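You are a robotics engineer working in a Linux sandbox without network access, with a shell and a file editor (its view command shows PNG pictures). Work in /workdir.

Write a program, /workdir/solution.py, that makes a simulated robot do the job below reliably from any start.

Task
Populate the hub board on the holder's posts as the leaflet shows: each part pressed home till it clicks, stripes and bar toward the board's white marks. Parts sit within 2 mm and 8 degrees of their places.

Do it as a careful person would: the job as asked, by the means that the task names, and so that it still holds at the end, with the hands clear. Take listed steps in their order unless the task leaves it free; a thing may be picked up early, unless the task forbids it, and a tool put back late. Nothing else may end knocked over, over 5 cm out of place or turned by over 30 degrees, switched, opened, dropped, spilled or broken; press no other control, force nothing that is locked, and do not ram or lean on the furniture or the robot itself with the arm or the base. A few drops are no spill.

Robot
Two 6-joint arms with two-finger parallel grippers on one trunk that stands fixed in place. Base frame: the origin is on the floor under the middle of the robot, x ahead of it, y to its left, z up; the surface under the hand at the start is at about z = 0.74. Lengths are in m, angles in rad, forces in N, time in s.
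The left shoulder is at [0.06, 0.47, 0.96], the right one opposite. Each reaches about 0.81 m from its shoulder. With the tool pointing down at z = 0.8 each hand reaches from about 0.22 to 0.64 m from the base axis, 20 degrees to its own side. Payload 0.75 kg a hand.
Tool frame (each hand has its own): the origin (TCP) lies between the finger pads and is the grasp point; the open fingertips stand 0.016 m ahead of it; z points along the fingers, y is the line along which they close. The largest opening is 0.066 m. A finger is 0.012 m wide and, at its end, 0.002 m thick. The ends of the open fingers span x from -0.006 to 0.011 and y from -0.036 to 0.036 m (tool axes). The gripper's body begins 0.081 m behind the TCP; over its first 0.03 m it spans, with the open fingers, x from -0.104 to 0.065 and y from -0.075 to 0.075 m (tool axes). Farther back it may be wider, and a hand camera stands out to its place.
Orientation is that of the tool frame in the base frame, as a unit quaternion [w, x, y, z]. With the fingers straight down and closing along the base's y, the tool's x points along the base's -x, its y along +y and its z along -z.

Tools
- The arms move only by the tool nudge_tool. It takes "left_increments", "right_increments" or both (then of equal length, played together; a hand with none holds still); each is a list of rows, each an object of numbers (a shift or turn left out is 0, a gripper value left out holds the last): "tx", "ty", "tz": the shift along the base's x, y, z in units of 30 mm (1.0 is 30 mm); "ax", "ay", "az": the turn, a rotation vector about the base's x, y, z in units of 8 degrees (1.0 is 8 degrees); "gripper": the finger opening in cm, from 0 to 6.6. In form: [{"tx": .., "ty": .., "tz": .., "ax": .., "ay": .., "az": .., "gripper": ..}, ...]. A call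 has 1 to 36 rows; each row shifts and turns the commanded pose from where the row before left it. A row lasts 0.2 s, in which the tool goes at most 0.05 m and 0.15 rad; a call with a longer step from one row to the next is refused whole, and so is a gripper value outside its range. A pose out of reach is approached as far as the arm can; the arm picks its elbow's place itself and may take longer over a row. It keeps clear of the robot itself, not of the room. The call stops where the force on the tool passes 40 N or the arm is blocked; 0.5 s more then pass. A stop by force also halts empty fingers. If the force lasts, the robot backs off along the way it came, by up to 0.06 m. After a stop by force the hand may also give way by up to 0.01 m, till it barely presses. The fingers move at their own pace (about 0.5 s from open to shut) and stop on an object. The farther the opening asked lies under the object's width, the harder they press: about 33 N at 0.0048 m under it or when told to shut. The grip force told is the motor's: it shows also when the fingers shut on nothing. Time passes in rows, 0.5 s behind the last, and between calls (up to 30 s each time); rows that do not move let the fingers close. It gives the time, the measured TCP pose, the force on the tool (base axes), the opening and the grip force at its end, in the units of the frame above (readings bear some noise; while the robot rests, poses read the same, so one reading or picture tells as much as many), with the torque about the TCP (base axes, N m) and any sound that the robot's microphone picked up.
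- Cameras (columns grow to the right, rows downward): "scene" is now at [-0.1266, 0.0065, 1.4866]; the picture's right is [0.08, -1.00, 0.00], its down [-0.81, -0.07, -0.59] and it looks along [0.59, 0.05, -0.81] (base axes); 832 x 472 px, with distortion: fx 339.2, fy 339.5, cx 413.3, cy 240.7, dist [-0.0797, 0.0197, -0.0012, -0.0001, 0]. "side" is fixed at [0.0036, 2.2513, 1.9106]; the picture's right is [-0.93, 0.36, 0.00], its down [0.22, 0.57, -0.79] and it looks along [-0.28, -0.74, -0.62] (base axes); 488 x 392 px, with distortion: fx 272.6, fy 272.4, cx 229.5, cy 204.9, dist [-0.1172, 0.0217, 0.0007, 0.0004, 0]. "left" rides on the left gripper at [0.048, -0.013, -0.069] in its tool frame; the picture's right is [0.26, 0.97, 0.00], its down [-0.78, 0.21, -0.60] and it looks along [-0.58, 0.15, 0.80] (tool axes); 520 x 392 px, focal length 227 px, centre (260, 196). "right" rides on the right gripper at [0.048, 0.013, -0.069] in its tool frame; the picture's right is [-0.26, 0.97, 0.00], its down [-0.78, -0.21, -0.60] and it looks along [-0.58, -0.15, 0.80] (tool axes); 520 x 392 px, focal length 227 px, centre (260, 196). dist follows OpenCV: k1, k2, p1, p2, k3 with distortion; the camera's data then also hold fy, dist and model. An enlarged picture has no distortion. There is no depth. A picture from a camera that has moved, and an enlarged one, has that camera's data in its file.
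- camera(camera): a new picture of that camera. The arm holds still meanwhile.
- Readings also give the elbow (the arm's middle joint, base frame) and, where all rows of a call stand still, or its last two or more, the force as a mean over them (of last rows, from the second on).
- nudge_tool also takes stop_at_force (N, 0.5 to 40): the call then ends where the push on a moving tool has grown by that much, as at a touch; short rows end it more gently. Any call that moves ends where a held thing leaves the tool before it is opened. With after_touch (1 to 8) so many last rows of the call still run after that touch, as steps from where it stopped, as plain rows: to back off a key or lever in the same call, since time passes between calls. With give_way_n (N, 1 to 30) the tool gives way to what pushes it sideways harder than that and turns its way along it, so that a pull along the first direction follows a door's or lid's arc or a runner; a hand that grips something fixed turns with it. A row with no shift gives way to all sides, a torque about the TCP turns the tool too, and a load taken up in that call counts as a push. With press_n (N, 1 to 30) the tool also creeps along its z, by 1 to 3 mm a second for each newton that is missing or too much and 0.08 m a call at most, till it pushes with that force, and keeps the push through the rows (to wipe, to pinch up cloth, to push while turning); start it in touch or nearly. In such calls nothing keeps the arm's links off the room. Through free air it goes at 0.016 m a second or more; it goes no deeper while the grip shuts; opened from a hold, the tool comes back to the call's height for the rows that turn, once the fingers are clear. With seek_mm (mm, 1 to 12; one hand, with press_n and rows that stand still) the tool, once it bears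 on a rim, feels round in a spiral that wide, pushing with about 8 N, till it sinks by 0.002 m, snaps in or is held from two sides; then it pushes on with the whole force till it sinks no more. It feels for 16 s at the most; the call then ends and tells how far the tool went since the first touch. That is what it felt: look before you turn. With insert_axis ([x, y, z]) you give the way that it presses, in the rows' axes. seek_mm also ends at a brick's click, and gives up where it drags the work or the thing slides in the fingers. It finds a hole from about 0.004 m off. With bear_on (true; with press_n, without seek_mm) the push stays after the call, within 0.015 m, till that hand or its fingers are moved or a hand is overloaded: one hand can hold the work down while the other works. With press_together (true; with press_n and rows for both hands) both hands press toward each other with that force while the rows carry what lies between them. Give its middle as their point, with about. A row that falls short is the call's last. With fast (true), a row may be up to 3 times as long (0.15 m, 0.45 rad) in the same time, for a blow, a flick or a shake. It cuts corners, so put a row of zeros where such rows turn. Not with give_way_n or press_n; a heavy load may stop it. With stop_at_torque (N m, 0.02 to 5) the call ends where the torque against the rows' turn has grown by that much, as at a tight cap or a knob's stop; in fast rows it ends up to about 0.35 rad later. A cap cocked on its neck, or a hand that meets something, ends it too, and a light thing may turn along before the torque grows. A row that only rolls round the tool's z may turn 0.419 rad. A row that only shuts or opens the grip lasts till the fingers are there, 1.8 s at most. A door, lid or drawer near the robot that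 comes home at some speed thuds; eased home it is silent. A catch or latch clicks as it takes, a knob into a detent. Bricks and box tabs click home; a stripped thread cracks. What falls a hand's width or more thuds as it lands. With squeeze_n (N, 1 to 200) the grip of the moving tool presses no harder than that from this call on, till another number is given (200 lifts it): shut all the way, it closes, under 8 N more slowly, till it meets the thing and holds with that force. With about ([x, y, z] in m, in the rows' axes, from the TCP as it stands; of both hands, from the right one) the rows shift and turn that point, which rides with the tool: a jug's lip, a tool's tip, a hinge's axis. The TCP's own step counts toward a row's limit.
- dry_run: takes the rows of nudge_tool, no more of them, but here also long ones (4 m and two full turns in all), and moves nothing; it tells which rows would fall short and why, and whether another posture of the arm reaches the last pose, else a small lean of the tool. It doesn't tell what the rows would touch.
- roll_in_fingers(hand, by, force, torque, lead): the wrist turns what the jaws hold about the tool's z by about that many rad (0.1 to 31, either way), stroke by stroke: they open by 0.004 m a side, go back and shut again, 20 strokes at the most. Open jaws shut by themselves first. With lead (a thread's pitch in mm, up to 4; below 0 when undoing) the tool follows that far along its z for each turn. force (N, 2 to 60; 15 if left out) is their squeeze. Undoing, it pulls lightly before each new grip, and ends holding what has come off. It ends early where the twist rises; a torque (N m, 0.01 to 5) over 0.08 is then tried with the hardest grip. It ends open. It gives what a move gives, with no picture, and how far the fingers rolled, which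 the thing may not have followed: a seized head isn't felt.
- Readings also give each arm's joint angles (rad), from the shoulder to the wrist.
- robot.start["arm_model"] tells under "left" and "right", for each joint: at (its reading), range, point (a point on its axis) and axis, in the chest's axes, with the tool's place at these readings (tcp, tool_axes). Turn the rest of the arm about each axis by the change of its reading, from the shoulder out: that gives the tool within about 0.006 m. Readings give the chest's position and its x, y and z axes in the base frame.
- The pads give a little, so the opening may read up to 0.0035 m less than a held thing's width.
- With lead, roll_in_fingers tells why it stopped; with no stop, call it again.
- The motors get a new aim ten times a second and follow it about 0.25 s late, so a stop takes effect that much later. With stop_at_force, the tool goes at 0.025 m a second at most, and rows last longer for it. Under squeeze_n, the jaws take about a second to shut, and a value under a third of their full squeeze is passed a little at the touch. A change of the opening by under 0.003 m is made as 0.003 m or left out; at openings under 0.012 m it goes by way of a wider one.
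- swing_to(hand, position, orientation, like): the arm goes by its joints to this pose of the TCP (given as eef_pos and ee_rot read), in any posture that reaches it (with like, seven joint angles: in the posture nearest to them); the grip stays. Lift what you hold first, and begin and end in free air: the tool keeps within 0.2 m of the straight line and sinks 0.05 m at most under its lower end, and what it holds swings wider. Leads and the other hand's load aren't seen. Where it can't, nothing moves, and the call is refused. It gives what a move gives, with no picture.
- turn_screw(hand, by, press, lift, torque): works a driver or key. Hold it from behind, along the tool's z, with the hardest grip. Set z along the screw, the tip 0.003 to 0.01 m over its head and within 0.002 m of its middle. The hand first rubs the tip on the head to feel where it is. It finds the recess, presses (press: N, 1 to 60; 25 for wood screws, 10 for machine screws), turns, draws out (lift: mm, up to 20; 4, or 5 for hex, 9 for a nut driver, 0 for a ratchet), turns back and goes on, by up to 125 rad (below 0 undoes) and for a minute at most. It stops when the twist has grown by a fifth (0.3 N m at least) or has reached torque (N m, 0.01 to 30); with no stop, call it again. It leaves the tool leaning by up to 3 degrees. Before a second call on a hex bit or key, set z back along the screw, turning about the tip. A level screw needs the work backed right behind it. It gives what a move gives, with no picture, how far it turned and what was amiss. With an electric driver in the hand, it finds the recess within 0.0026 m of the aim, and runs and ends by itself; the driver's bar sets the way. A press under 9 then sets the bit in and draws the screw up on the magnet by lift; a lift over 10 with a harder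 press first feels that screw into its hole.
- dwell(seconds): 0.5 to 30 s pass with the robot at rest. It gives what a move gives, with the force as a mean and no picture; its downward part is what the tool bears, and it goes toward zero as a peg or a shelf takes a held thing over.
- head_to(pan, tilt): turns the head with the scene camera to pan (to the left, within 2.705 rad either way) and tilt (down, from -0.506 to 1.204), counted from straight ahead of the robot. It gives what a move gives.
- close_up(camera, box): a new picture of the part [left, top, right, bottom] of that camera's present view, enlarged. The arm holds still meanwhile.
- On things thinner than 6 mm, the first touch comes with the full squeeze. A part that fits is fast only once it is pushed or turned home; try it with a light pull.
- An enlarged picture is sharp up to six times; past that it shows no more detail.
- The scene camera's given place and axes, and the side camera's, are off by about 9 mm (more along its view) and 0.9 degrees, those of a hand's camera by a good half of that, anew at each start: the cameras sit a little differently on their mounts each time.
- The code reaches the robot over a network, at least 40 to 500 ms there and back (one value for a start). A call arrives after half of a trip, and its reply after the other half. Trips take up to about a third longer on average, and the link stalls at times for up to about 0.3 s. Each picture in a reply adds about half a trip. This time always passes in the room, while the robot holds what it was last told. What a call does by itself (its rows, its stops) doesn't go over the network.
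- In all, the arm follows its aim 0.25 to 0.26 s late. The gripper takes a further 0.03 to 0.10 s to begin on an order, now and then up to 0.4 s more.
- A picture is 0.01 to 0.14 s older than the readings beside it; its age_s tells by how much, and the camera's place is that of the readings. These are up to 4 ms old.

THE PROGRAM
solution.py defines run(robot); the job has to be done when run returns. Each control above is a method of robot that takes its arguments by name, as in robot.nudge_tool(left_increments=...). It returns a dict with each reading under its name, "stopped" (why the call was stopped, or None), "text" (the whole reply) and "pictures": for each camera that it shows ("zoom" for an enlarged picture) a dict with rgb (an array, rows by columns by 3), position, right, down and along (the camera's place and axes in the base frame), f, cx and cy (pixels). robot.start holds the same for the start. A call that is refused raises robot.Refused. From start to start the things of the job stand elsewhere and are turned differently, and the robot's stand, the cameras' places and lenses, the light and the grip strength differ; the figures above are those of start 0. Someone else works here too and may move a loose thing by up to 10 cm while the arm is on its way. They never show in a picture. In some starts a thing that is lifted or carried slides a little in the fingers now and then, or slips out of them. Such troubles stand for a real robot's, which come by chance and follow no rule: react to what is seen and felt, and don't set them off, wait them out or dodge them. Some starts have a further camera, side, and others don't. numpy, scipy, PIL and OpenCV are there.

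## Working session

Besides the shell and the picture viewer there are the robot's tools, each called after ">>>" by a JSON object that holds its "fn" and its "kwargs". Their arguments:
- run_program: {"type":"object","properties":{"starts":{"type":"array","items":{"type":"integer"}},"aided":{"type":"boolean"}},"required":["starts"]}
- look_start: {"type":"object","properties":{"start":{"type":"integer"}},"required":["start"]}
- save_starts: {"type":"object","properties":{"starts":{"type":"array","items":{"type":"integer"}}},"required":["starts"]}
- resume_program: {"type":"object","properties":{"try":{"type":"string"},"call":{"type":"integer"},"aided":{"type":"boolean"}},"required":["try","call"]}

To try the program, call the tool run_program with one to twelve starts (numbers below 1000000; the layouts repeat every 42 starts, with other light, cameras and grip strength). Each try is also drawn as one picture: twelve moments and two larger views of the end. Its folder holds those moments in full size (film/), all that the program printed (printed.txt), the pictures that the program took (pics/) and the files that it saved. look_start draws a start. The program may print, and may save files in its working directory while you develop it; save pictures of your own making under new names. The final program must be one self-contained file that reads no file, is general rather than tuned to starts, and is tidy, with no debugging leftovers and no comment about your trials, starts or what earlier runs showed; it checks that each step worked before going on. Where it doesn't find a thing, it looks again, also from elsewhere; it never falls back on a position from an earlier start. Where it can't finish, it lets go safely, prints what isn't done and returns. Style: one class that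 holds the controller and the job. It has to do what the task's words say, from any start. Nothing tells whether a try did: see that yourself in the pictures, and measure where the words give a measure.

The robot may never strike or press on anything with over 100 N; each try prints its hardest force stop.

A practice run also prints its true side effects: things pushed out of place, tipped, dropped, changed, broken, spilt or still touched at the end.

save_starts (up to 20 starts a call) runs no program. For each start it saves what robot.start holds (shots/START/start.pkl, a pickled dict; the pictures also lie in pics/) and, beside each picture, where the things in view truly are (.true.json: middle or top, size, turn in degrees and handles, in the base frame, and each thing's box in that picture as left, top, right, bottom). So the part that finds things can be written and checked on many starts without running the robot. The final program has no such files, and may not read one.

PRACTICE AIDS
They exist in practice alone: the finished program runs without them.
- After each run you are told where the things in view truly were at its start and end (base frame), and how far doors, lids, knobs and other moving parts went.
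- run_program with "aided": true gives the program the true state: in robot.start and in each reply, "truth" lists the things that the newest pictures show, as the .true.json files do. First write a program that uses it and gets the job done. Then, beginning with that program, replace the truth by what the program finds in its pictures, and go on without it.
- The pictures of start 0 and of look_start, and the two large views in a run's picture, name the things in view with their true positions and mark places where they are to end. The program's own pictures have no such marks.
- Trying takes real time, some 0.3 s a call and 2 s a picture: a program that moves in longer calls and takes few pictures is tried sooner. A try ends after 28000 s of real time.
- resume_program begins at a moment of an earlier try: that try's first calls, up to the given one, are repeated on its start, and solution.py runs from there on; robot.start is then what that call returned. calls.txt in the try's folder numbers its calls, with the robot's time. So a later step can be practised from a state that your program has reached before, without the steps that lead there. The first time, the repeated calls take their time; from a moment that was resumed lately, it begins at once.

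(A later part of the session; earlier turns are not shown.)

```bash
cd /workdir; cat src/f_find.py
```

```text
    # ------------------------------------------------------------ finding the parts

    def missing(self):
        """The kinds of the parts that are neither on the board, nor in a hand, nor known to lie about."""
        known = self.loose + [arm.part for arm in self.arms.values() if arm.part is not None]
        return Counter(seat[0] for seat in SEATS if seat not in self.filled) - Counter(part.kind for part in known)

    def spots(self, picture, plane, odd, faintest):
        """Places on the table, each with its strength, where a picture's map on a plane has its peaks."""
        row, column = np.nonzero((odd == cv2.dilate(odd, np.ones((15, 15)))) & (odd > faintest))
        points = apply(plane, np.c_[column - odd.shape[1] / 2, row - odd.shape[0] / 2, 0 * row])
        pixels, eye = project(picture, points), picture.camera[:3, 3]
        for _ in range(2):
            points = on_plane(picture, pixels, height_at(self.ground, points)[:, None] + 4)
        depth, board = apply(inverse(self.plates['mat']), points)[:, 1], self.plates['board']
        on_board = np.abs(apply(inverse(board), on_plane(picture, pixels, board[2, 3])))
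        posts = np.vstack([apply(self.plates['holder'], POSTS + z * EZ) for z in (0, 12)]), np.full(8, 11)
        rays = np.linspace(points, eye + .2 * (points - eye), 80, axis=1), np.zeros(80)
        hiding = [posts] + [arm_balls(hand, self.arms[hand].q) for hand in HANDS if not picture.screens]
        keep = ((depth > SURVEY_ROWS[0]) & (depth < SURVEY_ROWS[1]) & ~behind_screens(picture.screens, eye, points, -6)
                & ((on_board[:, :2] > np.array(BOARD_SIZE) / 2 + 3).any(1) | bool(picture.screens))
                & np.all([gap_between(rays, balls) > 0 for balls in hiding]
                         + [~within(outline[:, :2], points[:, :2], 8) for outline in self.clutter], 0))
        ledge = np.ptp(height_at(self.ground, points[:, None] + 7 * direction(np.arange(8) * np.pi / 4)), axis=1) > 1
        strength = odd[row, column] - .08 * ledge - .08 * (depth > LEAFLET_FOOT)
        return [Record(point=points[i], strength=strength[i]) for i in np.flatnonzero(keep & (strength > faintest))]

    def rested(self, kind, T):
        """The pose of a loose part, set level and on the ground where it nearly is."""
        tilt = levelling(kind, T)
        if norm(tilt) < .06:
            T = about(turn(tilt), middle_of(kind, T)) @ T
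        points = apply(T, hull_points(kind))
        clearance = (points[:, 2] - height_at(self.ground, points)).min()
        return shift(-clearance * EZ * (-1.8 < clearance < 3)) @ T

    def fresh_views(self, pictures, point, known):
        """Views of a point, without the edges of known parts."""
        views = [view_of(picture, point, 26, .6) for picture in pictures]
        for view, (kind, T) in product(views, known):
            if norm(middle_of(kind, T) - point) < 45:
                view.strength *= ~within(in_view(view, apply(T, hull_points(kind))), view.points, .7)
        return views

    def busiest(self, views, point):
        """The spot near a point where the views show the most edges."""
        offsets = np.stack(grid(*[np.arange(-16, 17, 2)] * 2, [0]), -1)
        points = np.c_[(point + offsets)[:, :2], height_at(self.ground, point + offsets) + 4]
        busy = np.min([busyness(view, points) for view in views], 0) * (1 - (norm(offsets) / 32) ** 2)
        return Record(point=points[busy.argmax()], strength=busy.max() / 200)

    def examine(self, point, kinds):
        """The part of one of these kinds that lies at a point, or None; and a spot beside it that may be another."""
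        pictures = [self.look(point, 58)]
        pictures.append(self.look(point, 58, pictures))
        views = self.fresh_views(pictures, point, self.standing())
        part, spot = identify(views, point, kinds, False), self.busiest(views, point)
        if part.share < .56 and (part.share > .38 or spot.strength > .12):
            point = middle_of(part.kind, part.pose) if part.share > .47 else spot.point
            pictures.append(self.look(point, 54, pictures))
            closer = identify(self.fresh_views(pictures, point, self.standing()), point, kinds, True)
            part = max(part, closer, key=lambda fit: fit.score)
        if part.share < .5:
            return None, None
        part.pose, part.just_laid = self.rested(part.kind, part.pose), False
        return part, self.busiest(self.fresh_views(pictures, point, self.standing() + [(part.kind, part.pose)]), point)

    def examine_spots(self, spots, wanted):
        """Examine spots, the likeliest first, for as long as parts of the wanted kinds are missing."""
        last = self.plates['mat'][:3, 3]
        while self.missing().keys() & wanted:
            known = np.reshape([middle_of(*part) for part in self.standing()], (-1, 3))
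            spots = [spot for spot in spots if (norm(known - spot.point) > 12).all()]
            if not spots:
                return
            blanks = np.reshape(self.blanks, (-1, 3))
            spots.sort(key=lambda spot: min(spot.strength, .25) - norm(spot.point - last) / 8000
                       - .15 * (norm(blanks - spot.point) < 8).sum())
            last = spots.pop().point
            part, beside = self.examine(last, list(PARTS))
            if part and self.missing()[part.kind] and (norm(known - middle_of(part.kind, part.pose)) > 7).all():
                self.loose.append(part)
                self.map_room()
                spots += [beside] if beside.strength > .14 else []
            else:
                self.blanks.append(last)

    def survey(self, wanted=(), faintest=.12):
        """Look from the head: first at what has changed since the last time, then for missing parts of the wanted kinds."""
        picture, plane = self.overview(), self.plates['mat'] @ shift(4 * EZ)
        change = changed_spots(self.last_survey or picture, picture, plane, SURVEY_SIZE)
        self.last_survey, self.clutter = picture, find_clutter(picture, self.plates['mat'], (1100, 440))
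        loose, self.loose = self.loose, []
        for part in loose:
            point = middle_of(part.kind, part.pose)
            u, v, _ = apply(inverse(plane), on_plane(picture, project(picture, [point]), plane[2, 3])[0])
            if part.just_laid or map_coordinates(change, [[v + SURVEY_SIZE[1] / 2], [u + SURVEY_SIZE[0] / 2]], order=1) < .09:
                self.loose.append(part)
            else:
                self.losses.append((part.kind, point))
            part.just_laid = False
        self.map_room()
        if self.missing():
            odd = odd_spots(picture, plane, SURVEY_SIZE)
            self.examine_spots(self.spots(picture, plane, np.minimum(odd, 2 * change - .08), .06), set(PARTS))
            self.examine_spots(self.spots(picture, plane, odd, faintest), wanted)
        while self.losses:
            kind, point = self.losses.pop()
            self.comb([point], {kind})
        return True

    def comb(self, points, wanted):
        """Look with the hands round some points of the table for missing parts of the wanted kinds."""
        for point in points:
            if self.missing().keys() & wanted:
                place = pose(self.plates['mat'][:3, :3], np.r_[point[:2], height_at(self.ground, point) + 4])
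                picture = self.look(place[:3, 3], 170, distances=(210, 250), elevations=(1., 1.3))
                self.examine_spots(self.spots(picture, place, odd_spots(picture, place, (170, 170)), .12), wanted)

    def search_for(self, kind):
        """The loose parts of a kind; where none is known, the whole table is searched, ever more closely."""
        def known():
            return [part for part in self.loose if part.kind == kind]
        self.survey()
        if not known():
            self.survey({kind}, .07)
        if not known():
            self.combings += 1
            if self.combings > 3:
                raise TimeoutError(f'a {kind} is nowhere to be found')
            v, u = grid((35, 165, -135, -50), np.arange(-330, 331, 110))
            self.comb(apply(self.plates['mat'], np.c_[u, v, 0 * u]), {kind})
        return known()

    # ------------------------------------------------------------ the board

    def find_plate(self, name, colour, size):
        """Look from the head for a plate that is not where it was."""
        corners = find_corners(self.overview(), colour, size, self.plates[name])
        if corners is not None:
            self.plates[name] = plate_pose(corners)
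            self.map_room()

    def sight_holder(self):
        pictures = []
        for _ in range(4):
            holder = self.plates['holder']
            pictures.append(self.look(holder[:3, 3], 210, pictures[-1:], (220, 260), (1., 1.3)))
            fit = track(holder_model(), holder, [view_of(pictures[-1], holder[:3, 3], 115, .01)], 14,
                        doubt([.001, .001, .05], [8, 8, .1]))
            if fit.share > .5:
                self.plates['holder'] = frame(EZ, fit.pose[:3, 0], np.r_[fit.pose[:2, 3], HOLDER_TOP])
                return self.plates['holder']
            self.find_plate('holder', 'black', HOLDER_SIZE)
        raise RuntimeError('the holder is not in sight')

    def sight_board(self, board):
        """The pose of the empty board, from its holes; None if it is not near the given pose."""
        pictures, marks = [], apply(board, HOLES['board'][::6] + 2 * EZ)
        for _ in range(2):
            pictures.append(self.look(board[:3, 3], 160, pictures, (180, 230), marks=marks))
            found = find_holes(pictures[-1], HOLES['board'], board)
            if found:
                return pictures[-1].camera @ inverse(found.camera)
        return None

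    def board_home(self):
        return self.plates['holder'] @ shift((BOARD_ON_POSTS - HOLDER_TOP) * EZ)

    def mount_board(self):
        """Take the next step toward having the board on the posts; true once it is seen to sit there."""
        if self.carrier():
            self.lower_board(self.carrier())
            return False
        board = self.sight_board(self.plates['board'])
        if board is None:
            self.find_plate('board', 'yellow', BOARD_SIZE)
            return False
        self.plates['board'] = board
        self.map_room()
        self.sight_holder()
        if norm(apply(board, POSTS) - apply(self.board_home(), POSTS)).max() > 2.6:
            self.take_board(board)
            return False
        self.plates['board'] = frame(EZ, board[:3, 0], np.r_[board[:2, 3], BOARD_ON_POSTS])
        self.map_room()
        return True

    def take_board(self, board):
        """Lift the board by its headers, for the posts or else for a place on the risers that both hands reach."""
        between = self.plates['board on risers'] @ shift([20, -28, 0])
        goals = [(self.board_home(), 0)] + [(between, 3.5)] * bool(norm(between[:3, 3] - board[:3, 3]) > 15)
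        self.map_room('headers')
        choices = [(hand, goal, self.rate(hand, self.rate(hand, with_cost(board_holds(), price), goal), board))
                   for hand, (goal, price) in product(HANDS, goals)]
        self.map_room()
        hand, goal, holds = min(choices, key=lambda choice: choice[2].cost.min(initial=np.inf))
        if not len(holds.cost):
            raise RuntimeError('the board is out of reach')
        best, headers = subset(holds, self.cheapest(holds.cost)[0]), apply(board, np.r_[CHIP_SEAT, 0])
        self.travel(hand, self.solve(hand, shift(35 * EZ) @ best.tool), 34)
        fit = track(board_model(), board, [view_of(self.picture(hand, headers, 80), headers, 40, .02)], 5,
                    doubt([.002, .002, .02], [3, 3, .2]))
        if fit.share < .25:
            raise RuntimeError('the board is not where it was')
        self.close_on(hand, fit.pose @ inverse(best.hold), best.width, best.travel, -14 * EZ)
        self.arms[hand].part = Record(kind='board', hold=inverse(self.tool(hand)) @ fit.pose, goal=goal, known=True)
        self.withdraw(hand, 28 * EZ)

    def lower_board(self, hand):
        """Carry the board over its goal, line it up while the other hand watches, and let it down."""
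        part, home = self.arms[hand].part, self.arms[hand].part.goal
        self.follow(hand, [self.straight(hand, self.tool(hand), shift(26 * EZ) @ home @ inverse(part.hold))], 15.)
        self.plates['board'] = hover = shift(12 * EZ) @ home
        self.map_room()
        for _ in range(4):
            self.settle(hand, hover @ inverse(part.hold), -10 * EZ, 1.5)
            expected = self.tool(hand) @ part.hold
            board = self.sight_board(expected)
            if board is not None:
                part.hold = inverse(self.tool(hand)) @ board
                if norm(apply(board, POSTS) - apply(expected, POSTS)).max() < 1.6:
                    break
        self.settle(hand, shift(7.5 * EZ) @ home @ inverse(part.hold), -8 * EZ, .8, 11)
        self.come_in(hand, shift(-1.5 * EZ) @ home @ inverse(part.hold), -9 * EZ, 0)
        self.plates['board'] = home
        self.let_go(hand, 9)
        self.withdraw(hand, 35 * EZ)
        self.park(hand)

    # ------------------------------------------------------------ gripping

    def carrier(self):
        """The hand that holds something, if any."""
        return next((hand for hand in HANDS if self.arms[hand].part is not None), None)

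    def close_on(self, hand, T, width, travel, way, rough=False, squeeze=FIRM):
        """Bring the fingers round a thing of some width, along a way, and shut them on it."""
        arm = self.arms[hand]
        self.follow(hand, [self.straight(hand, self.tool(hand), shift(-1.6 * way) @ T)], 12., width + travel)
        self.settle(hand, shift(-way) @ T, .6 * way, 1.3)
        if not (self.settle(hand, T, way, .9, 5 if rough else 11) or rough):
            self.withdraw(hand, -3 * way)
            raise RuntimeError(f'the {hand} hand does not get to its place')
        arm.squeeze = squeeze
        self.grip(hand, 0)
        if arm.gap < 1.5 or not (rough or -2.2 < arm.gap + 1 - width < (1.3 if squeeze == FIRM else 2.2)):
            self.let_go(hand, max(width + travel - arm.gap, 4))
            self.withdraw(hand, -3 * way)
            raise RuntimeError(f'the {hand} fingers missed')

    def let_go(self, hand, travel):
        arm = self.arms[hand]
        arm.part = None
        self.grip(hand, arm.gap + 1 + travel)
        arm.squeeze = FIRM

    def abandon(self, hand, travel):
        """Let go of a part that is not home; it counts as lost until it is found again."""
        part = self.arms[hand].part
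        self.losses.append((part.kind, middle_of(part.kind, self.tool(hand) @ part.hold)))
        self.let_go(hand, travel)

    def draw_apart(self, hand):
        """Draw an open hand back from the part that the other one holds, or else the part out of its fingers."""
        way = -STANDOFF * self.tool(hand)[:3, 2]
        own, other = (self.in_free_air(h, shift([w]) @ self.tool(h))[1][0] for h, w in ((hand, way), (OTHER[hand], -way)))
        self.withdraw(*((OTHER[hand], -way) if other + 3 < own else (hand, way)))
```

```bash
cd /workdir; sed -n 1,290p src/g_parts.py
```

```text
    def views_of_hold(self, hand, watched=None):
        """Views of a held part from the hand's own camera and from the other's, the latter lined up on the fingers."""
        arm = self.arms[hand]
        point = middle_of(arm.part.kind, self.tool(hand) @ arm.part.hold)
        pictures = [self.picture(hand, point, 46)]
        if watched:
            watched.screens = self.screens(HANDS)
            offset, found = register(view_of(watched, point, 25), finger_model(arm.gap), self.tool(hand), 3)
            watched.camera = shift(-offset * (found > 4)) @ watched.camera
            pictures.append(watched)
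        return [view_of(picture, point, 25, aim) for picture, aim in zip(pictures, (.1, .5))]

    def fit_hold(self, hand, views, from_below=False):
        """Find how a part sits in a hand; true if the views show that clearly.

        How the coil is turned about its axis shows only from below; other views leave that as it is.
        """
        arm, tool = self.arms[hand], self.tool(hand)
        kind, hold = arm.part.kind, arm.part.hold
        model, blind, rocks = part_model(kind), kind == 'coil' and not from_below, kind == 'chip' or arm.squeeze != FIRM
        rolls = [0.] if blind or not PARTS[kind].round else np.arange(0, np.pi, .2) if from_below else np.arange(-.6, .7, .3)
        pivots, rolls = grid(np.arange(-.72, .73, .08), rolls)
        near = about(spin(EY, pivots), TIP - 3 * EZ) @ hold @ spin(EZ, rolls)
        spread = doubt([.06, .2, .06] if rocks else [.015, .2, .015], [1.5, .4, 1.5], tool)
        spread[:3, :3] += .2 ** 2 * rolls.any() * np.outer(*[(tool @ hold)[:3, 2]] * 2)
        fits = []
        for guesses, reach in ((near, 4), (hold_guesses(kind, arm.gap), 9)):
            holds = inverse(tool) @ search(model, tool @ guesses, views, reach, keep=8)
            aside = apply(holds, PARTS[kind].size[2] / 2 * EZ)[:, 1]
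            holds = np.concatenate([[hold], shift(-np.outer(aside - np.clip(aside, -.7, .7), EY)) @ holds])
            holds = np.concatenate([holds, *lookalikes(kind, holds[:2, None])])
            fits += refine(model, tool @ (holds if rocks else squared(kind, holds)), views, doubt=spread)
            fit = max(fits, key=lambda fit: fit.score - norm(middle_of(kind, fit.pose) - middle_of(kind, tool @ hold))
                      - 4 * norm(twist(inverse(tool @ hold) @ fit.pose) * [1, 1, 1 - .7 * from_below]))
            if fit.share > .42:
                arm.part.hold = inverse(tool) @ fit.pose @ spin(EZ, -blind * twist(inverse(tool @ hold) @ fit.pose)[2])
                return True
        return False

    def check_hold(self, hand):
        """Measure a hand's hold, with the other hand's help if need be; true if that succeeds."""
        part = self.arms[hand].part
        made_out = self.fit_hold(hand, self.views_of_hold(hand))
        for _ in range(2):
            if not made_out:
                made_out = self.fit_hold(hand, self.views_of_hold(hand, self.watch(hand)))
                self.setbacks += not made_out
        return self.check_pins(hand) if made_out and part.kind == 'coil' else made_out

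    def check_pins(self, hand):
        """Measure a hold with the part's pins turned toward the other hand's camera; true if that succeeds."""
        other, part = OTHER[hand], self.arms[hand].part
        around, slant = grid(np.arange(12) * np.pi / 6, (.55, .7))
        views = self.mount(other) @ spin(EX, .4) @ shift(150 * EZ) @ spin(EZ, around) @ spin(EX, slant)
        meeting = self.plan_meeting(hand, hold_set(views, 0., 0.), 0)
        if meeting is None:
            return False
        self.make_room(hand, meeting.q, 50)
        self.travel(hand, meeting.q)
        T = self.tool(hand) @ part.hold
        self.travel(other, self.solve(other, T @ inverse(meeting.offer.hold)), 66)
        return self.fit_hold(hand, self.views_of_hold(hand, self.picture(other, middle_of(part.kind, T), 46)), True)

    def make_room(self, hand, q, distance):
        """Park the other arm if it is within some distance of where this one is to go."""
        if self.apart(hand, q) < distance:
            self.park(OTHER[hand])

    def watch(self, hand, marks=()):
        """A picture, by the other hand, of the part that this one holds and of some further places."""
        arm = self.arms[hand]
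        kind, T = arm.part.kind, self.tool(hand) @ arm.part.hold
        pins = np.array([(x, y, -3.) for x, y in PARTS[kind].pins])[[0, 1, -2, -1]]
        marks = np.vstack([apply(T, np.vstack([pins, np.outer((.2, .5, .8), PARTS[kind].size[2] * EZ)])), *marks])
        return self.look(middle_of(kind, T), 46, [self.lens(hand)], (135, 170, 210), (.3, .5, .75), marks)

    # ------------------------------------------------------------ planning

    def open_seats(self):
        """The seats still to fill, in the leaflet's order and within a step from the robot's middle outward."""
        side = self.plates['mat'][1, 3]
        return [seat for step in STEPS for seat in sorted(step, key=lambda seat: abs(side - seat[1])) if seat not in self.filled]

    def seat_poses(self, seat):
        return [self.plates['board'] @ seat_pose(seat) @ spin(EZ, i * np.pi) for i in range(PARTS[seat[0]].turns)]

    def rate_at_seat(self, hand, holds, seat, clearance=1.6):
        """The holds by which a hand can press a part home, with the way round that it then sits."""
        holds = with_cost(holds, pressing_cost(holds) + 7 * wobbly(seat[0], holds.width), index=np.arange(len(holds.cost)))
        return joined([self.rate(hand, with_cost(holds, 0., way_round=np.full(len(holds.cost), i)), T, clearance)
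                       for i, T in enumerate(self.seat_poses(seat))])

    def takers(self, seat):
        """For each hand, a varied choice of the holds by which it can press a part home."""
        rated = {hand: self.rate_at_seat(hand, upright_holds(seat[0]), seat) for hand in HANDS}
        return {hand: subset(holds, self.cheapest(holds.cost, 700, 4.)) for hand, holds in rated.items()}

    def plan_pick(self, part, seat, takers, relay):
        """The cheapest way to bring a loose part to a seat: its cost, and the hand and the hold to begin with.

        Relay is the cost of laying the part down once more on the way.
        """
        self.map_room(part)
        plans = [Record(cost=np.inf)]
        for hand in HANDS:
            picks = self.rate(hand, picking_holds(part.kind, part.pose), part.pose)
            cost, direct = picks.cost + relay, self.rate_at_seat(hand, picks, seat)
            np.minimum.at(cost, direct.index, direct.cost)
            covered = apply(inverse(picks.hold), TIP - 4 * EZ)[:, 2] - 3 * picks.hold[:, 2, 2]
            sample = np.concatenate([self.cheapest(picks.cost + k * covered, 8, 2.5) for k in (1.2, .5, .2, 0)])
            for i in sample if len(takers[OTHER[hand]].cost) else ():
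                if picks.cost[i] + HANDOVER_COST < cost.min():
                    onward = takers[OTHER[hand]].cost + crossing_cost(picks.hold[i], picks.width[i], takers[OTHER[hand]])
                    cost[i] = min(cost[i], picks.cost[i] + HANDOVER_COST + np.sort(onward)[:3].mean())
            plans += [Record(cost=cost[i], hand=hand, part=part, pick=subset(picks, i), rough=False) for i in self.cheapest(cost)]
        if min(plan.cost for plan in plans) > relay + 6:
            plans.append(self.plan_lift(part, relay))
        self.map_room()
        return min(plans, key=lambda plan: plan.cost)

    def plan_lift(self, part, relay=0.):
        """The cheapest way to lift a loose part only to lay it down elsewhere."""
        self.map_room(part)
        plans = [Record(cost=np.inf)]
        for rough, hand in product((False, True), HANDS):
            if not rough or min(plan.cost for plan in plans) > relay + 8:
                picks = self.rough_picks(hand, part) if rough else self.rate(hand, picking_holds(part.kind, part.pose), part.pose)
                plans += [Record(cost=picks.cost[i] + relay, hand=hand, part=part, pick=subset(picks, i), rough=rough)
                          for i in self.cheapest(picks.cost)]
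        self.map_room()
        return min(plans, key=lambda plan: plan.cost)

    def rough_picks(self, hand, part):
        """Grips from any side on a part that is hard to get at, found by varying the best ones again and again."""
        points, centre = hull_points(part.kind), apply(part.pose, PARTS[part.kind].size[2] / 2 * EZ)
        tools = shift(centre) @ level_tools(np.arange(24) * np.pi / 12, np.arange(-1, 1.1, .2)) @ shift(-TIP)
        for spread in (1.4, 1.2, 1., 1., .7, .5, .3):
            steps = self.random.normal(0, spread, (1600, 6))
            tools = self.random.choice(tools, len(steps)) @ about(shift(2.5 * steps[:, :3]) @ turn(.1 * steps[:, 3:]), TIP)
            across = apply(inverse(tools) @ part.pose, points)[..., 1]
            tools, width = tools @ shift(np.outer((across.max(1) + across.min(1)) / 2, EY)), np.ceil(np.ptp(across, axis=1))
            holds, room = inverse(tools) @ part.pose, np.tile(headroom(self.reliefs[3], tools, FINE_BODY_SKIN) / 2, (2, 1))
            for w in np.unique(width):
                room[0, width == w] = headroom(self.reliefs[0], tools[width == w], finger_skin(w - 1, 7.))
            skew = 1 - np.abs(holds[:, 1, :3]).max(1)
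            cost = (5 + strain(hand, self.solve(hand, tools)) + 15 * skew + 12 * tools[:, 2, 1] ** 2
                    + 30 / (bite(part.kind, holds)[0] + .1) + 3 * np.maximum(2 - room, 0).sum(0))
            best = np.argsort(cost)[:50]
            picks = Record(tool=tools[best], hold=holds[best], width=width[best], cost=cost[best], travel=np.full(50, 6.))
            tools = picks.tool
        return with_cost(picks, np.where(room[:, best].min(0) > -2.5, 0, np.inf))

    def plan_meeting(self, giver, offers, standoff=STANDOFF):
        """Where the hands best meet, and by which of the holds on offer the other one comes to the part; or None."""
        taker, part = OTHER[giver], self.arms[giver].part
        x, y, z = grid(self.plates['mat'][0, 3] - np.array([110, 70]), (-45, 0, 45), (795, 820, 850, 880))
        T = pose(Rotation.random(9000, self.random).as_matrix(), np.c_[x, y, z][self.random.integers(len(x), size=9000)])

        def postures(hand, tools):
            (near, near_cost), (far, far_cost) = (self.in_free_air(hand, tools @ shift(-back * EZ)) for back in (0, standoff))
            cost = (near_cost + far_cost) / 2 + .15 * np.abs(near - self.arms[hand].q).max(1)
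            return near, far, np.where(np.abs(near - far).max(1) < .6, cost, np.inf)
        q, _, cost = postures(giver, T @ inverse(part.hold))
        live, plans = cost < 3, []
        T, q, cost = T[live], q[live], cost[live] + (T[live, 2, 3] - 795) / 50
        for offer in (subset(offers, i) for i in self.cheapest(offers.cost, 14, 1.)):
            near, far, total = postures(taker, T @ inverse(offer.hold))
            total += offer.cost + cost
            total[(self.apart(taker, near, q, 3) < 3) | (self.apart(taker, far, q) < 14)] = np.inf
            plans += [Record(cost=total[i], offer=offer, q=q[i]) for i in self.cheapest(total)]
        return min(plans, key=lambda plan: plan.cost, default=None)

    def free_places(self):
        """A few level, open places in front of the holder, the best first."""
        mat = self.plates['mat']
        u, v = grid(np.arange(-200, 201, 8), np.arange(-135, 1, 8))
        places = apply(mat, np.c_[u, v, 0 * u])
        places[:, 2] = height_at(self.ground, places)
        radii = np.array([9, 13, 18, 24, 30])
        around = places[:, None, None] + radii[:, None, None] * direction(np.arange(18) * np.pi / 9)
        rise = height_at(self.reliefs[3], around) - places[:, 2, None, None]
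        room = np.cumprod((rise < .5).all(2), 1).sum(1) * (height_at(self.ground, around[:, :2]) > places[:, 2, None, None] - .5).all((1, 2))
        taken = (within(footprint(self.plates['holder'], HOLDER_SIZE)[:, :2], places[:, :2], 14)
                 | (height_at(self.reliefs[12], places) > np.minimum(places[:, 2], FOAM_TOP) + 1))
        cost = np.where((room > 1) & ~taken, -room, np.inf)
        return [places[i] for y in (-70, 0, 70) for i in self.cheapest(cost + norm(places[:, :2] - (370, y)) / 50)]

    # ------------------------------------------------------------ handling the parts

    def pick_up(self, plan):
        """Take a loose part, after a last look at it from the hand that comes for it.

        One that stands in holes is drawn out with a light grip, so that it does not jam. A wobbly hold is looked at
        before the lift, and taken deeper if it is shallow.
        """
        hand, part, pick, arm = plan.hand, plan.part, plan.pick, self.arms[plan.hand]
        up = unit(EZ - pick.tool[:3, 1] * pick.tool[2, 1])
        self.travel(hand, self.solve(hand, shift(35 * up) @ pick.tool), pick.width + 18)
        point = middle_of(part.kind, part.pose)
        fit = track(part_model(part.kind), part.pose, [view_of(self.picture(hand, point, 50), point, 25, .05)], 5,
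                    doubt([.03, .03, .06], [2.5, 2.5, .15]))
        self.loose = [other for other in self.loose if other is not part]
        self.losses.append((part.kind, point))
        self.map_room()
        if fit.share < .45:
            raise RuntimeError(f'a {part.kind} is not where it was')
        T = shift(middle_of(part.kind, fit.pose) - point) @ about(spin(EZ, twist(fit.pose @ inverse(part.pose))[2]), point) @ pick.tool
        T[2, 3] = pick.tool[2, 3]
        pins = apply(part.pose, hull_points(part.kind)[:2])
        in_holes = (pins[:, 2] < height_at(self.reliefs[0], pins) - 1.5).all()
        shaky = wobbly(part.kind, pick.width)
        squeeze = GENTLE if plan.rough or shaky else FIRM
        for deeper in (.4, 1.1, 1.8) if shaky else (0.,):
            self.close_on(hand, shift(-deeper * EZ) @ T, pick.width, pick.travel, -12 * up, plan.rough,
                          GENTLE if in_holes else squeeze)
            hold = inverse(self.tool(hand)) @ fit.pose
            hold[1, 3] -= apply(hold, PARTS[part.kind].size[2] / 2 * EZ)[1] * (not plan.rough)
            arm.part = Record(kind=part.kind, hold=hold, known=False if plan.rough else None, pins_seen=False)
            if not (shaky and self.fit_hold(hand, self.views_of_hold(hand))) or bite(part.kind, arm.part.hold[None])[0] > 4:
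                break
            self.let_go(hand, pick.travel)
        else:
            raise RuntimeError(f'the fingers get no hold of a {part.kind}')
        self.losses.pop()
        self.withdraw(hand, 38 * EZ)
        if in_holes:
            arm.squeeze = squeeze
            self.grip(hand, 0)

    def plan_rest(self, hand, attitudes):
        """A few ways for a hand to let its part go at each of the open places, in any of these attitudes."""
        part, plans, drops = self.arms[hand].part, [], np.repeat((.5, 2.5, 6.), len(attitudes))
        lowest = apply(attitudes, hull_points(part.kind))[..., 2].min(1)
        for place in self.free_places():
            T = np.tile(shift(place - middle_of(part.kind, attitudes) * [1, 1, 0] - np.outer(lowest, EZ)) @ attitudes, (3, 1, 1))
            holds = with_cost(subset(one_hold(part.kind, part.hold), np.zeros(len(T), int)), drops, pose=T)
            holds = self.rate(hand, holds, shift(np.outer(drops, EZ)) @ T)
            plans += [subset(holds, i) for i in self.cheapest(holds.cost, 6, 4.)]
        return plans

    def put_down(self, hand):
        """Lay the held part at an open place, turned so that it is easy to bring to its seat from there."""
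        part = self.arms[hand].part
        if part.known is None:
            self.fit_hold(hand, self.views_of_hold(hand))
        seat = max((seat for seat in self.open_seats() + SEATS if seat[0] == part.kind), key=lambda seat: seat not in self.filled)
        attitudes, takers = resting_attitudes(part.kind), self.takers(seat)
        stable = np.abs(attitudes[:, 2, 2]) > .5 if part.kind == 'chip' else attitudes[:, 2, 2] < .5
        plans = self.plan_rest(hand, attitudes[stable])
        plans = plans or self.plan_rest(hand, pose(Rotation.random(2000, self.random).as_matrix()))
        if not plans:
            raise RuntimeError(f'there is no room to put a {part.kind} down')
        plan = min(plans, key=lambda plan: plan.cost + self.plan_pick(Record(kind=part.kind, pose=plan.pose), seat, takers,
                                                                      2 * RELAY_COST).cost)
        self.travel(hand, self.solve(hand, shift(30 * EZ) @ plan.tool))
        self.settle(hand, shift(7 * EZ) @ plan.tool, -8 * EZ, 1.5)
        self.come_in(hand, plan.tool, -8 * EZ)
        self.abandon(hand, plan.travel)
        self.withdraw(hand, 35 * EZ)
        found, _ = self.examine(middle_of(part.kind, plan.pose), [part.kind])
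        if found:
            found.just_laid = True
            self.losses.pop()
            self.loose.append(found)
            self.map_room()

    def hand_over(self, giver, meeting):
        """Let the other hand take the held part by a hold that suits its seat."""
        taker, part, offer = OTHER[giver], self.arms[giver].part, meeting.offer
        self.make_room(giver, meeting.q, 50)
        self.travel(giver, meeting.q)
        self.grip(giver, 0)
        goal = self.tool(giver) @ part.hold @ inverse(offer.hold)
        self.travel(taker, self.solve(taker, goal @ shift(-STANDOFF * EZ)), offer.width + 16)
        self.follow(taker, [self.straight(taker, self.tool(taker), goal @ shift(-28 * EZ))], 12.)
        self.grip(taker, offer.width + 16)
        picture = self.picture(taker, middle_of(part.kind, self.tool(giver) @ part.hold), 46)
        seen_from = picture.camera
        part.known = self.fit_hold(giver, self.views_of_hold(giver, picture))
        T = self.tool(giver) @ part.hold
        takers = subset(meeting.takers, norm(twist(inverse(goal) @ T @ inverse(meeting.takers.hold))) < .45)
        cost = takers.cost + crossing_cost(part.hold, self.arms[giver].gap + 1, takers)
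        cost += 3 * norm(twist(inverse(goal) @ T @ inverse(takers.hold))) + strain(taker, self.solve(taker, T @ inverse(takers.hold)))
        if not part.known or cost.min(initial=np.inf) == np.inf:
            self.withdraw(taker, -40 * goal[:3, 2])
            raise RuntimeError(f'a {part.kind} cannot be handed over as it is held')
        offer, T = subset(takers, cost.argmin()), seen_from @ inverse(picture.camera) @ T
        goal = T @ inverse(offer.hold)
        self.close_on(taker, goal, offer.width, 7, 11 * goal[:3, 2])
```

```bash
cd /workdir; sed -n 291,570p src/g_parts.py
```

```text
        self.arms[taker].part = Record(kind=part.kind, hold=inverse(self.tool(taker)) @ T, known=None, pins_seen=part.pins_seen)
        self.arms[taker].part.hold[1, 3] = offer.hold[1, 3]
        self.let_go(giver, 6)
        self.draw_apart(giver)

    # ------------------------------------------------------------ seating a part

    def measure_at_seat(self, hand, seat, pulled_from=None):
        """Measure the board and the held part in the same two views; true if the part is made out.

        If the board has come up with a part that was pulled at, the part is put back and let go.
        """
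        arm, model, (width, depth, height) = self.arms[hand], board_model(self.filled), PARTS[seat[0]].size
        holes = apply(self.seat_poses(seat)[0], np.array([(x, y, 1.) for x, y in PARTS[seat[0]].pins[:2]]))
        arm.squeeze = FIRM
        self.grip(hand, 0)
        if arm.gap < 1.5:
            raise RuntimeError(f'a {seat[0]} has slipped out')
        views = self.views_of_hold(hand, self.watch(hand, holes))
        body = placed(self.tool(hand) @ arm.part.hold, [box_solid(np.array([-width, width, -depth, depth, 0, 2 * height]) / 2)])
        beside = [Record(**{**vars(view), 'screens': view.screens + placed(inverse(view.camera), body)}) for view in views]
        fit = track(model, self.plates['board'], beside, 4, doubt([.002, .002, .02], [3, 3, 1.5]))
        if fit.share < .42 or abs(fit.pose[2, 3] - BOARD_ON_POSTS) > 3.5:
            if pulled_from is not None:
                self.follow(hand, [self.straight(hand, self.tool(hand), pulled_from)], 6., learning=0)
                self.abandon(hand, 4)
            self.withdraw(hand, 30 * EZ)
            self.park(hand)
            self.sight_holder()
            self.plates['board'] = self.board_home()
            self.map_room()
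            raise RuntimeError('the board is not where it was')
        self.plates['board'], self.plates['holder'] = fit.pose, fit.pose @ shift((HOLDER_TOP - BOARD_ON_POSTS) * EZ)
        self.map_room()
        for view, print_view in zip(views, beside):
            view.camera, view.doubt = shift(-register(print_view, model, fit.pose, 1.)[0]) @ view.camera, .08
        return self.fit_hold(hand, views)

    def feel_in(self, hand, home, wander):
        """Tap the pins on the board, correcting each tap by the last, until they drop into their holes."""
        arm = self.arms[hand]
        length = pin_length(arm.part.kind)
        for gain in (.6, .5, .45, .4, .4, .35, .35, .35):
            aside = np.r_[self.random.normal(0, wander, 2), 0]
            self.come_in(hand, shift(aside + (length - TAP_DEPTH) * EZ) @ home @ inverse(arm.part.hold), -(TAP_DEPTH + 4) * EZ, 0)
            error = apply(self.tool(hand) @ arm.part.hold, -length * EZ) - home[:3, 3]
            if error[2] < -1.6:
                return
            arm.bias = arm.bias - np.r_[(error - aside)[:2] * gain, error[2] > .6]

    def press(self, hand, point, way, step=3):
        """Press straight down with a point of the tool, in steps of some N, till there is a snap or it has sunk by way."""
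        arm, snaps = self.arms[hand], self.snaps
        q, start = arm.q, apply(self.tool(hand), point)
        give = -jacobian(hand, q + arm.calibration[:6], point)[2] / STIFFNESS
        with suppress(RuntimeError):
            for force in range(8, 43 + 3 * step, step):
                self.send(hand, [q + force * give], rest=1)
                moved = apply(self.tool(hand), point) - start
                if self.snaps > snaps or norm(arm.force) > 27 + 3 * step or moved[2] < -way or norm(moved[:2]) > 2.5:
                    break
        self.send(hand, [arm.q], rest=1)

    def press_on_top(self, hand, seat, travel):
        """Let go of a part that stands in its holes, and press it home with the shut fingertips."""
        T, snaps = self.tool(hand), self.snaps
        edge = TIP + np.clip(-T[2, 0] / .1, -1, 1) * (TIP_HIGH - TIP_LOW) / 2 * EX
        top = apply(self.seat_poses(seat)[0], (hull_points(seat[0])[:, 2].max() + 1.5) * EZ)
        T = shift(top - apply(T, edge)) @ T
        self.abandon(hand, travel)
        self.withdraw(hand, (T[2, 3] + 10 - self.tool(hand)[2, 3]) * EZ)
        self.grip(hand, 0)
        for step in (3, 5, 9):
            self.settle(hand, shift(4 * EZ) @ T, -8 * EZ, .8, 8)
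            self.come_in(hand, shift(-2 * EZ) @ T, -8 * EZ, 0)
            self.press(hand, edge, 3.5, step)
            self.withdraw(hand, 8 * EZ)
            if self.snaps > snaps:
                return
        raise RuntimeError(f'a {seat[0]} does not snap')

    def work_in(self, hand, seat, option):
        """Bring the held part over its seat, feel it into its holes and press it till it is home.

        A part that stands in its holes but resists is gripped anew, so that it can straighten, and at last pressed on its top.
        """
        arm, kind, snaps, presses, pulled_from = self.arms[hand], seat[0], self.snaps, 0, None
        length = pin_length(kind)
        self.travel(hand, self.solve(hand, shift(28 * EZ) @ option.tool))
        self.come_in(hand, shift((length + 5) * EZ) @ option.tool, -7 * EZ)
        for attempt in range(12):
            made_out, pulled_from = self.measure_at_seat(hand, seat, pulled_from), None
            home = self.seat_poses(seat)[option.way_round]
            offset = inverse(home) @ self.tool(hand) @ arm.part.hold
            tips = apply(offset, -length * EZ)
            leeway = 2.2 if tips[2] < -2 and kind != 'chip' else 1.
            entered = tips[2] < -1.2 and norm(tips[:2]) < leeway and abs(twist(offset)[2]) < .09
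            if self.snaps > snaps:
                return
            if entered and presses == 2 and offset[2, 3] < .5:      # flush without a snap: it is held the wrong way up
                break
            if entered and presses == 2 and tips[2] < -2.2:
                return self.press_on_top(hand, seat, option.travel)
            if entered and presses < 2:
                if presses and tips[2] < -2:
                    self.grip(hand, arm.gap + 4)
                    self.grip(hand, 0)
                self.press(hand, arm.part.hold[:3, 3], offset[2, 3] + 1)
                presses += 1
            elif tips[2] < -1:
                presses, pulled_from = 0, self.tool(hand)
                outward = home[:3, 1] * np.clip(tips[1], -2, 2) * (kind == 'chip')
                self.withdraw(hand, (4 - tips[2]) * EZ + outward)
            elif not made_out:
                raise RuntimeError(f'the held {kind} is not made out')
            elif option.way_round in self.rate_at_seat(hand, one_hold(kind, arm.part.hold), seat, -.3).way_round:
                presses, hover = 0, shift((length + 2.2) * EZ) @ home @ inverse(arm.part.hold)
                self.make_room(hand, self.solve(hand, hover), 8)
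                self.settle(hand, hover, -8 * EZ, 1.1)
                self.feel_in(hand, home, .05 * attempt + .01)
            else:
                raise RuntimeError(f'the hold of a {kind} does not suit its seat')
            if self.snaps > snaps:
                return
        arm.part.known = False
        raise RuntimeError(f'a {kind} does not go into its holes')

    def insert(self, hand, seat, option):
        """Seat the held part and let it go."""
        snaps = self.snaps
        try:
            self.work_in(hand, seat, option)
        except RuntimeError:
            if self.snaps == snaps:
                raise
        self.filled += (seat,)
        self.map_room()
        self.let_go(hand, option.travel)
        self.withdraw(hand, 32 * EZ)

    def advance(self, seat):
        """Take the next step toward filling a seat; true once it is filled."""
        if seat in self.filled:
            return True
        kind, hand, relay = seat[0], self.carrier(), RELAY_COST + 3 * min(self.setbacks, 3)
        if hand is None:
            parts, takers = self.search_for(kind), self.takers(seat)
            plans = [self.plan_pick(part, seat, takers, relay) for part in parts]
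            plan = min(plans, key=lambda plan: plan.cost, default=Record(cost=np.inf))
            if plan.cost == np.inf:
                raise RuntimeError(f'no {kind} is within reach')
            return self.pick_up(plan)
        part = self.arms[hand].part
        if part.known is None:
            part.known = self.check_hold(hand)
        if part.known and part.kind == kind:
            options = self.rate_at_seat(hand, one_hold(kind, part.hold), seat, .2)
            takers = self.rate_at_seat(OTHER[hand], upright_holds(kind), seat)
            offers = with_cost(takers, crossing_cost(part.hold, self.arms[hand].gap + 1, takers))
            if options.cost.min(initial=np.inf) < min(offers.cost.min(initial=np.inf) + HANDOVER_COST, relay) + 3:
                if kind in KEYED and not part.pins_seen:
                    part.known = part.pins_seen = self.check_pins(hand)
                    return False
                return self.insert(hand, seat, subset(options, options.cost.argmin()))
            meeting = self.plan_meeting(hand, offers)
            if meeting:
                meeting.takers = takers
                return self.hand_over(hand, meeting)
        self.setbacks += .5
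        return self.put_down(hand)

    # ------------------------------------------------------------ the whole job

    def bring_near(self):
        """Take the next step toward moving the parts that the growing board would cut off; true when none is left."""
        if self.carrier():
            return self.put_down(self.carrier())
        self.survey()
        board, filled, plans = self.plates['board'], self.filled, []
        for part in self.loose if self.setbacks < 5 else ():
            if apply(inverse(self.plates['holder']), part.pose[:3, 3])[1] > -75:
                last = max(i for i, step in enumerate(STEPS) if any(seat[0] == part.kind for seat in step))
                self.plates['board'], self.filled = self.board_home(), tuple(sum(STEPS[:last + 1], []))
                later = self.plan_lift(part).cost
                self.plates['board'], self.filled = board, filled
                plan = self.plan_lift(part)
                plans += [plan] if later > max(9, plan.cost + 2) else []
        return self.pick_up(min(plans, key=lambda plan: plan.cost)) if plans else True

    def inspect(self):
        """Look the board over from several sides; a part that never shows on its seat does not count as fitted."""
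        board, unseen, pictures = self.plates['board'], set(self.filled), []
        while len(pictures) < (6 if unseen else 2):
            picture = self.look(board[:3, 3], 140, pictures[-3:], (170, 200), (.9, 1.2))
            offset, _ = register(view_of(picture, board[:3, 3], 70), board_model(self.filled), board, 4)
            picture.camera = shift(-offset) @ picture.camera
            pictures.append(picture)
            for seat in list(unseen):
                T = board @ seat_pose(seat)
                view = view_of(picture, middle_of(seat[0], T), 22, .05)
                if refine(part_model(seat[0]), T[None], [view], doubt=doubt(.03, .4))[0].share > .4:
                    unseen.remove(seat)
        self.filled = tuple(seat for seat in self.filled if seat not in unseen)
        if unseen:
            raise RuntimeError('not all parts show on their seats')

    def stand_clear(self):
        """Take the next step toward having both hands empty and parked; true once they are."""
        hand = self.carrier()
        if hand:
            return self.lower_board(hand) if self.arms[hand].part.kind == 'board' else self.put_down(hand)
        self.park_both()
        return True

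    def recover(self):
        """After a setback, find out what the hands still hold, and bring them clear of each other and of the table."""
        for hand, arm in self.arms.items():
            if arm.part is not None:
                self.grip(hand, 0)
                if arm.gap > 1.5:
                    arm.part.known = arm.part.known and None
                    continue
                if arm.part.kind == 'board':
                    self.plates['board'] = self.tool(hand) @ arm.part.hold
                    self.plates['board'][2, 3] = BOARD_ON_RISERS
                else:
                    self.losses.append((arm.part.kind, apply(self.tool(hand), TIP)))
            if arm.pinching or arm.part is not None:
                self.let_go(hand, 5)
        if norm(apply(self.tool('left'), TIP) - apply(self.tool('right'), TIP)) < STANDOFF - 15:
            self.draw_apart(OTHER[self.carrier() or 'left'])
        for hand, arm in self.arms.items():
            if self.lowest(hand, arm.q) < SAFE_HEIGHT - 25:
                self.make_room(hand, self.solve(hand, shift(30 * EZ) @ self.tool(hand)), 5)
                self.withdraw(hand, 30 * EZ)

    def persist(self, tries, step, *arguments):
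        """Repeat a step until it tells that its aim is met, recovering from what goes wrong."""
        self.setbacks, trouble = 0, None
        for _ in range(tries):
            try:
                if trouble:
                    self.recover()
                trouble = None
                if step(*arguments):
                    return
            except (RuntimeError, ValueError, self.robot.Refused) as error:
                self.setbacks, trouble = self.setbacks + 1, error
        raise RuntimeError(trouble or 'a step took too many tries')

    def assemble(self):
        """Do the whole job, or as much of it as can be done."""
        try:
            self.persist(4, self.calibrate)
            self.persist(4, self.survey, set(PARTS), .17)
            self.persist(24, self.bring_near)
            self.persist(16, self.mount_board)
            self.persist(4, self.survey, set(PARTS))
            self.persist(24, self.bring_near)
            for seat in self.open_seats():
                self.persist(36, self.advance, seat)
            self.inspect()
        except (RuntimeError, TimeoutError) as trouble:
            print(f"Not done, as {trouble}: {', '.join(seat[0] for seat in SEATS if seat not in self.filled)}.")
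        self.deadline = np.inf
        try:
            self.persist(8, self.stand_clear)
        except RuntimeError as trouble:
            print(f'The hands are not clear, as {trouble}.')


def run(robot):
    HubAssembler(robot).assemble()
```

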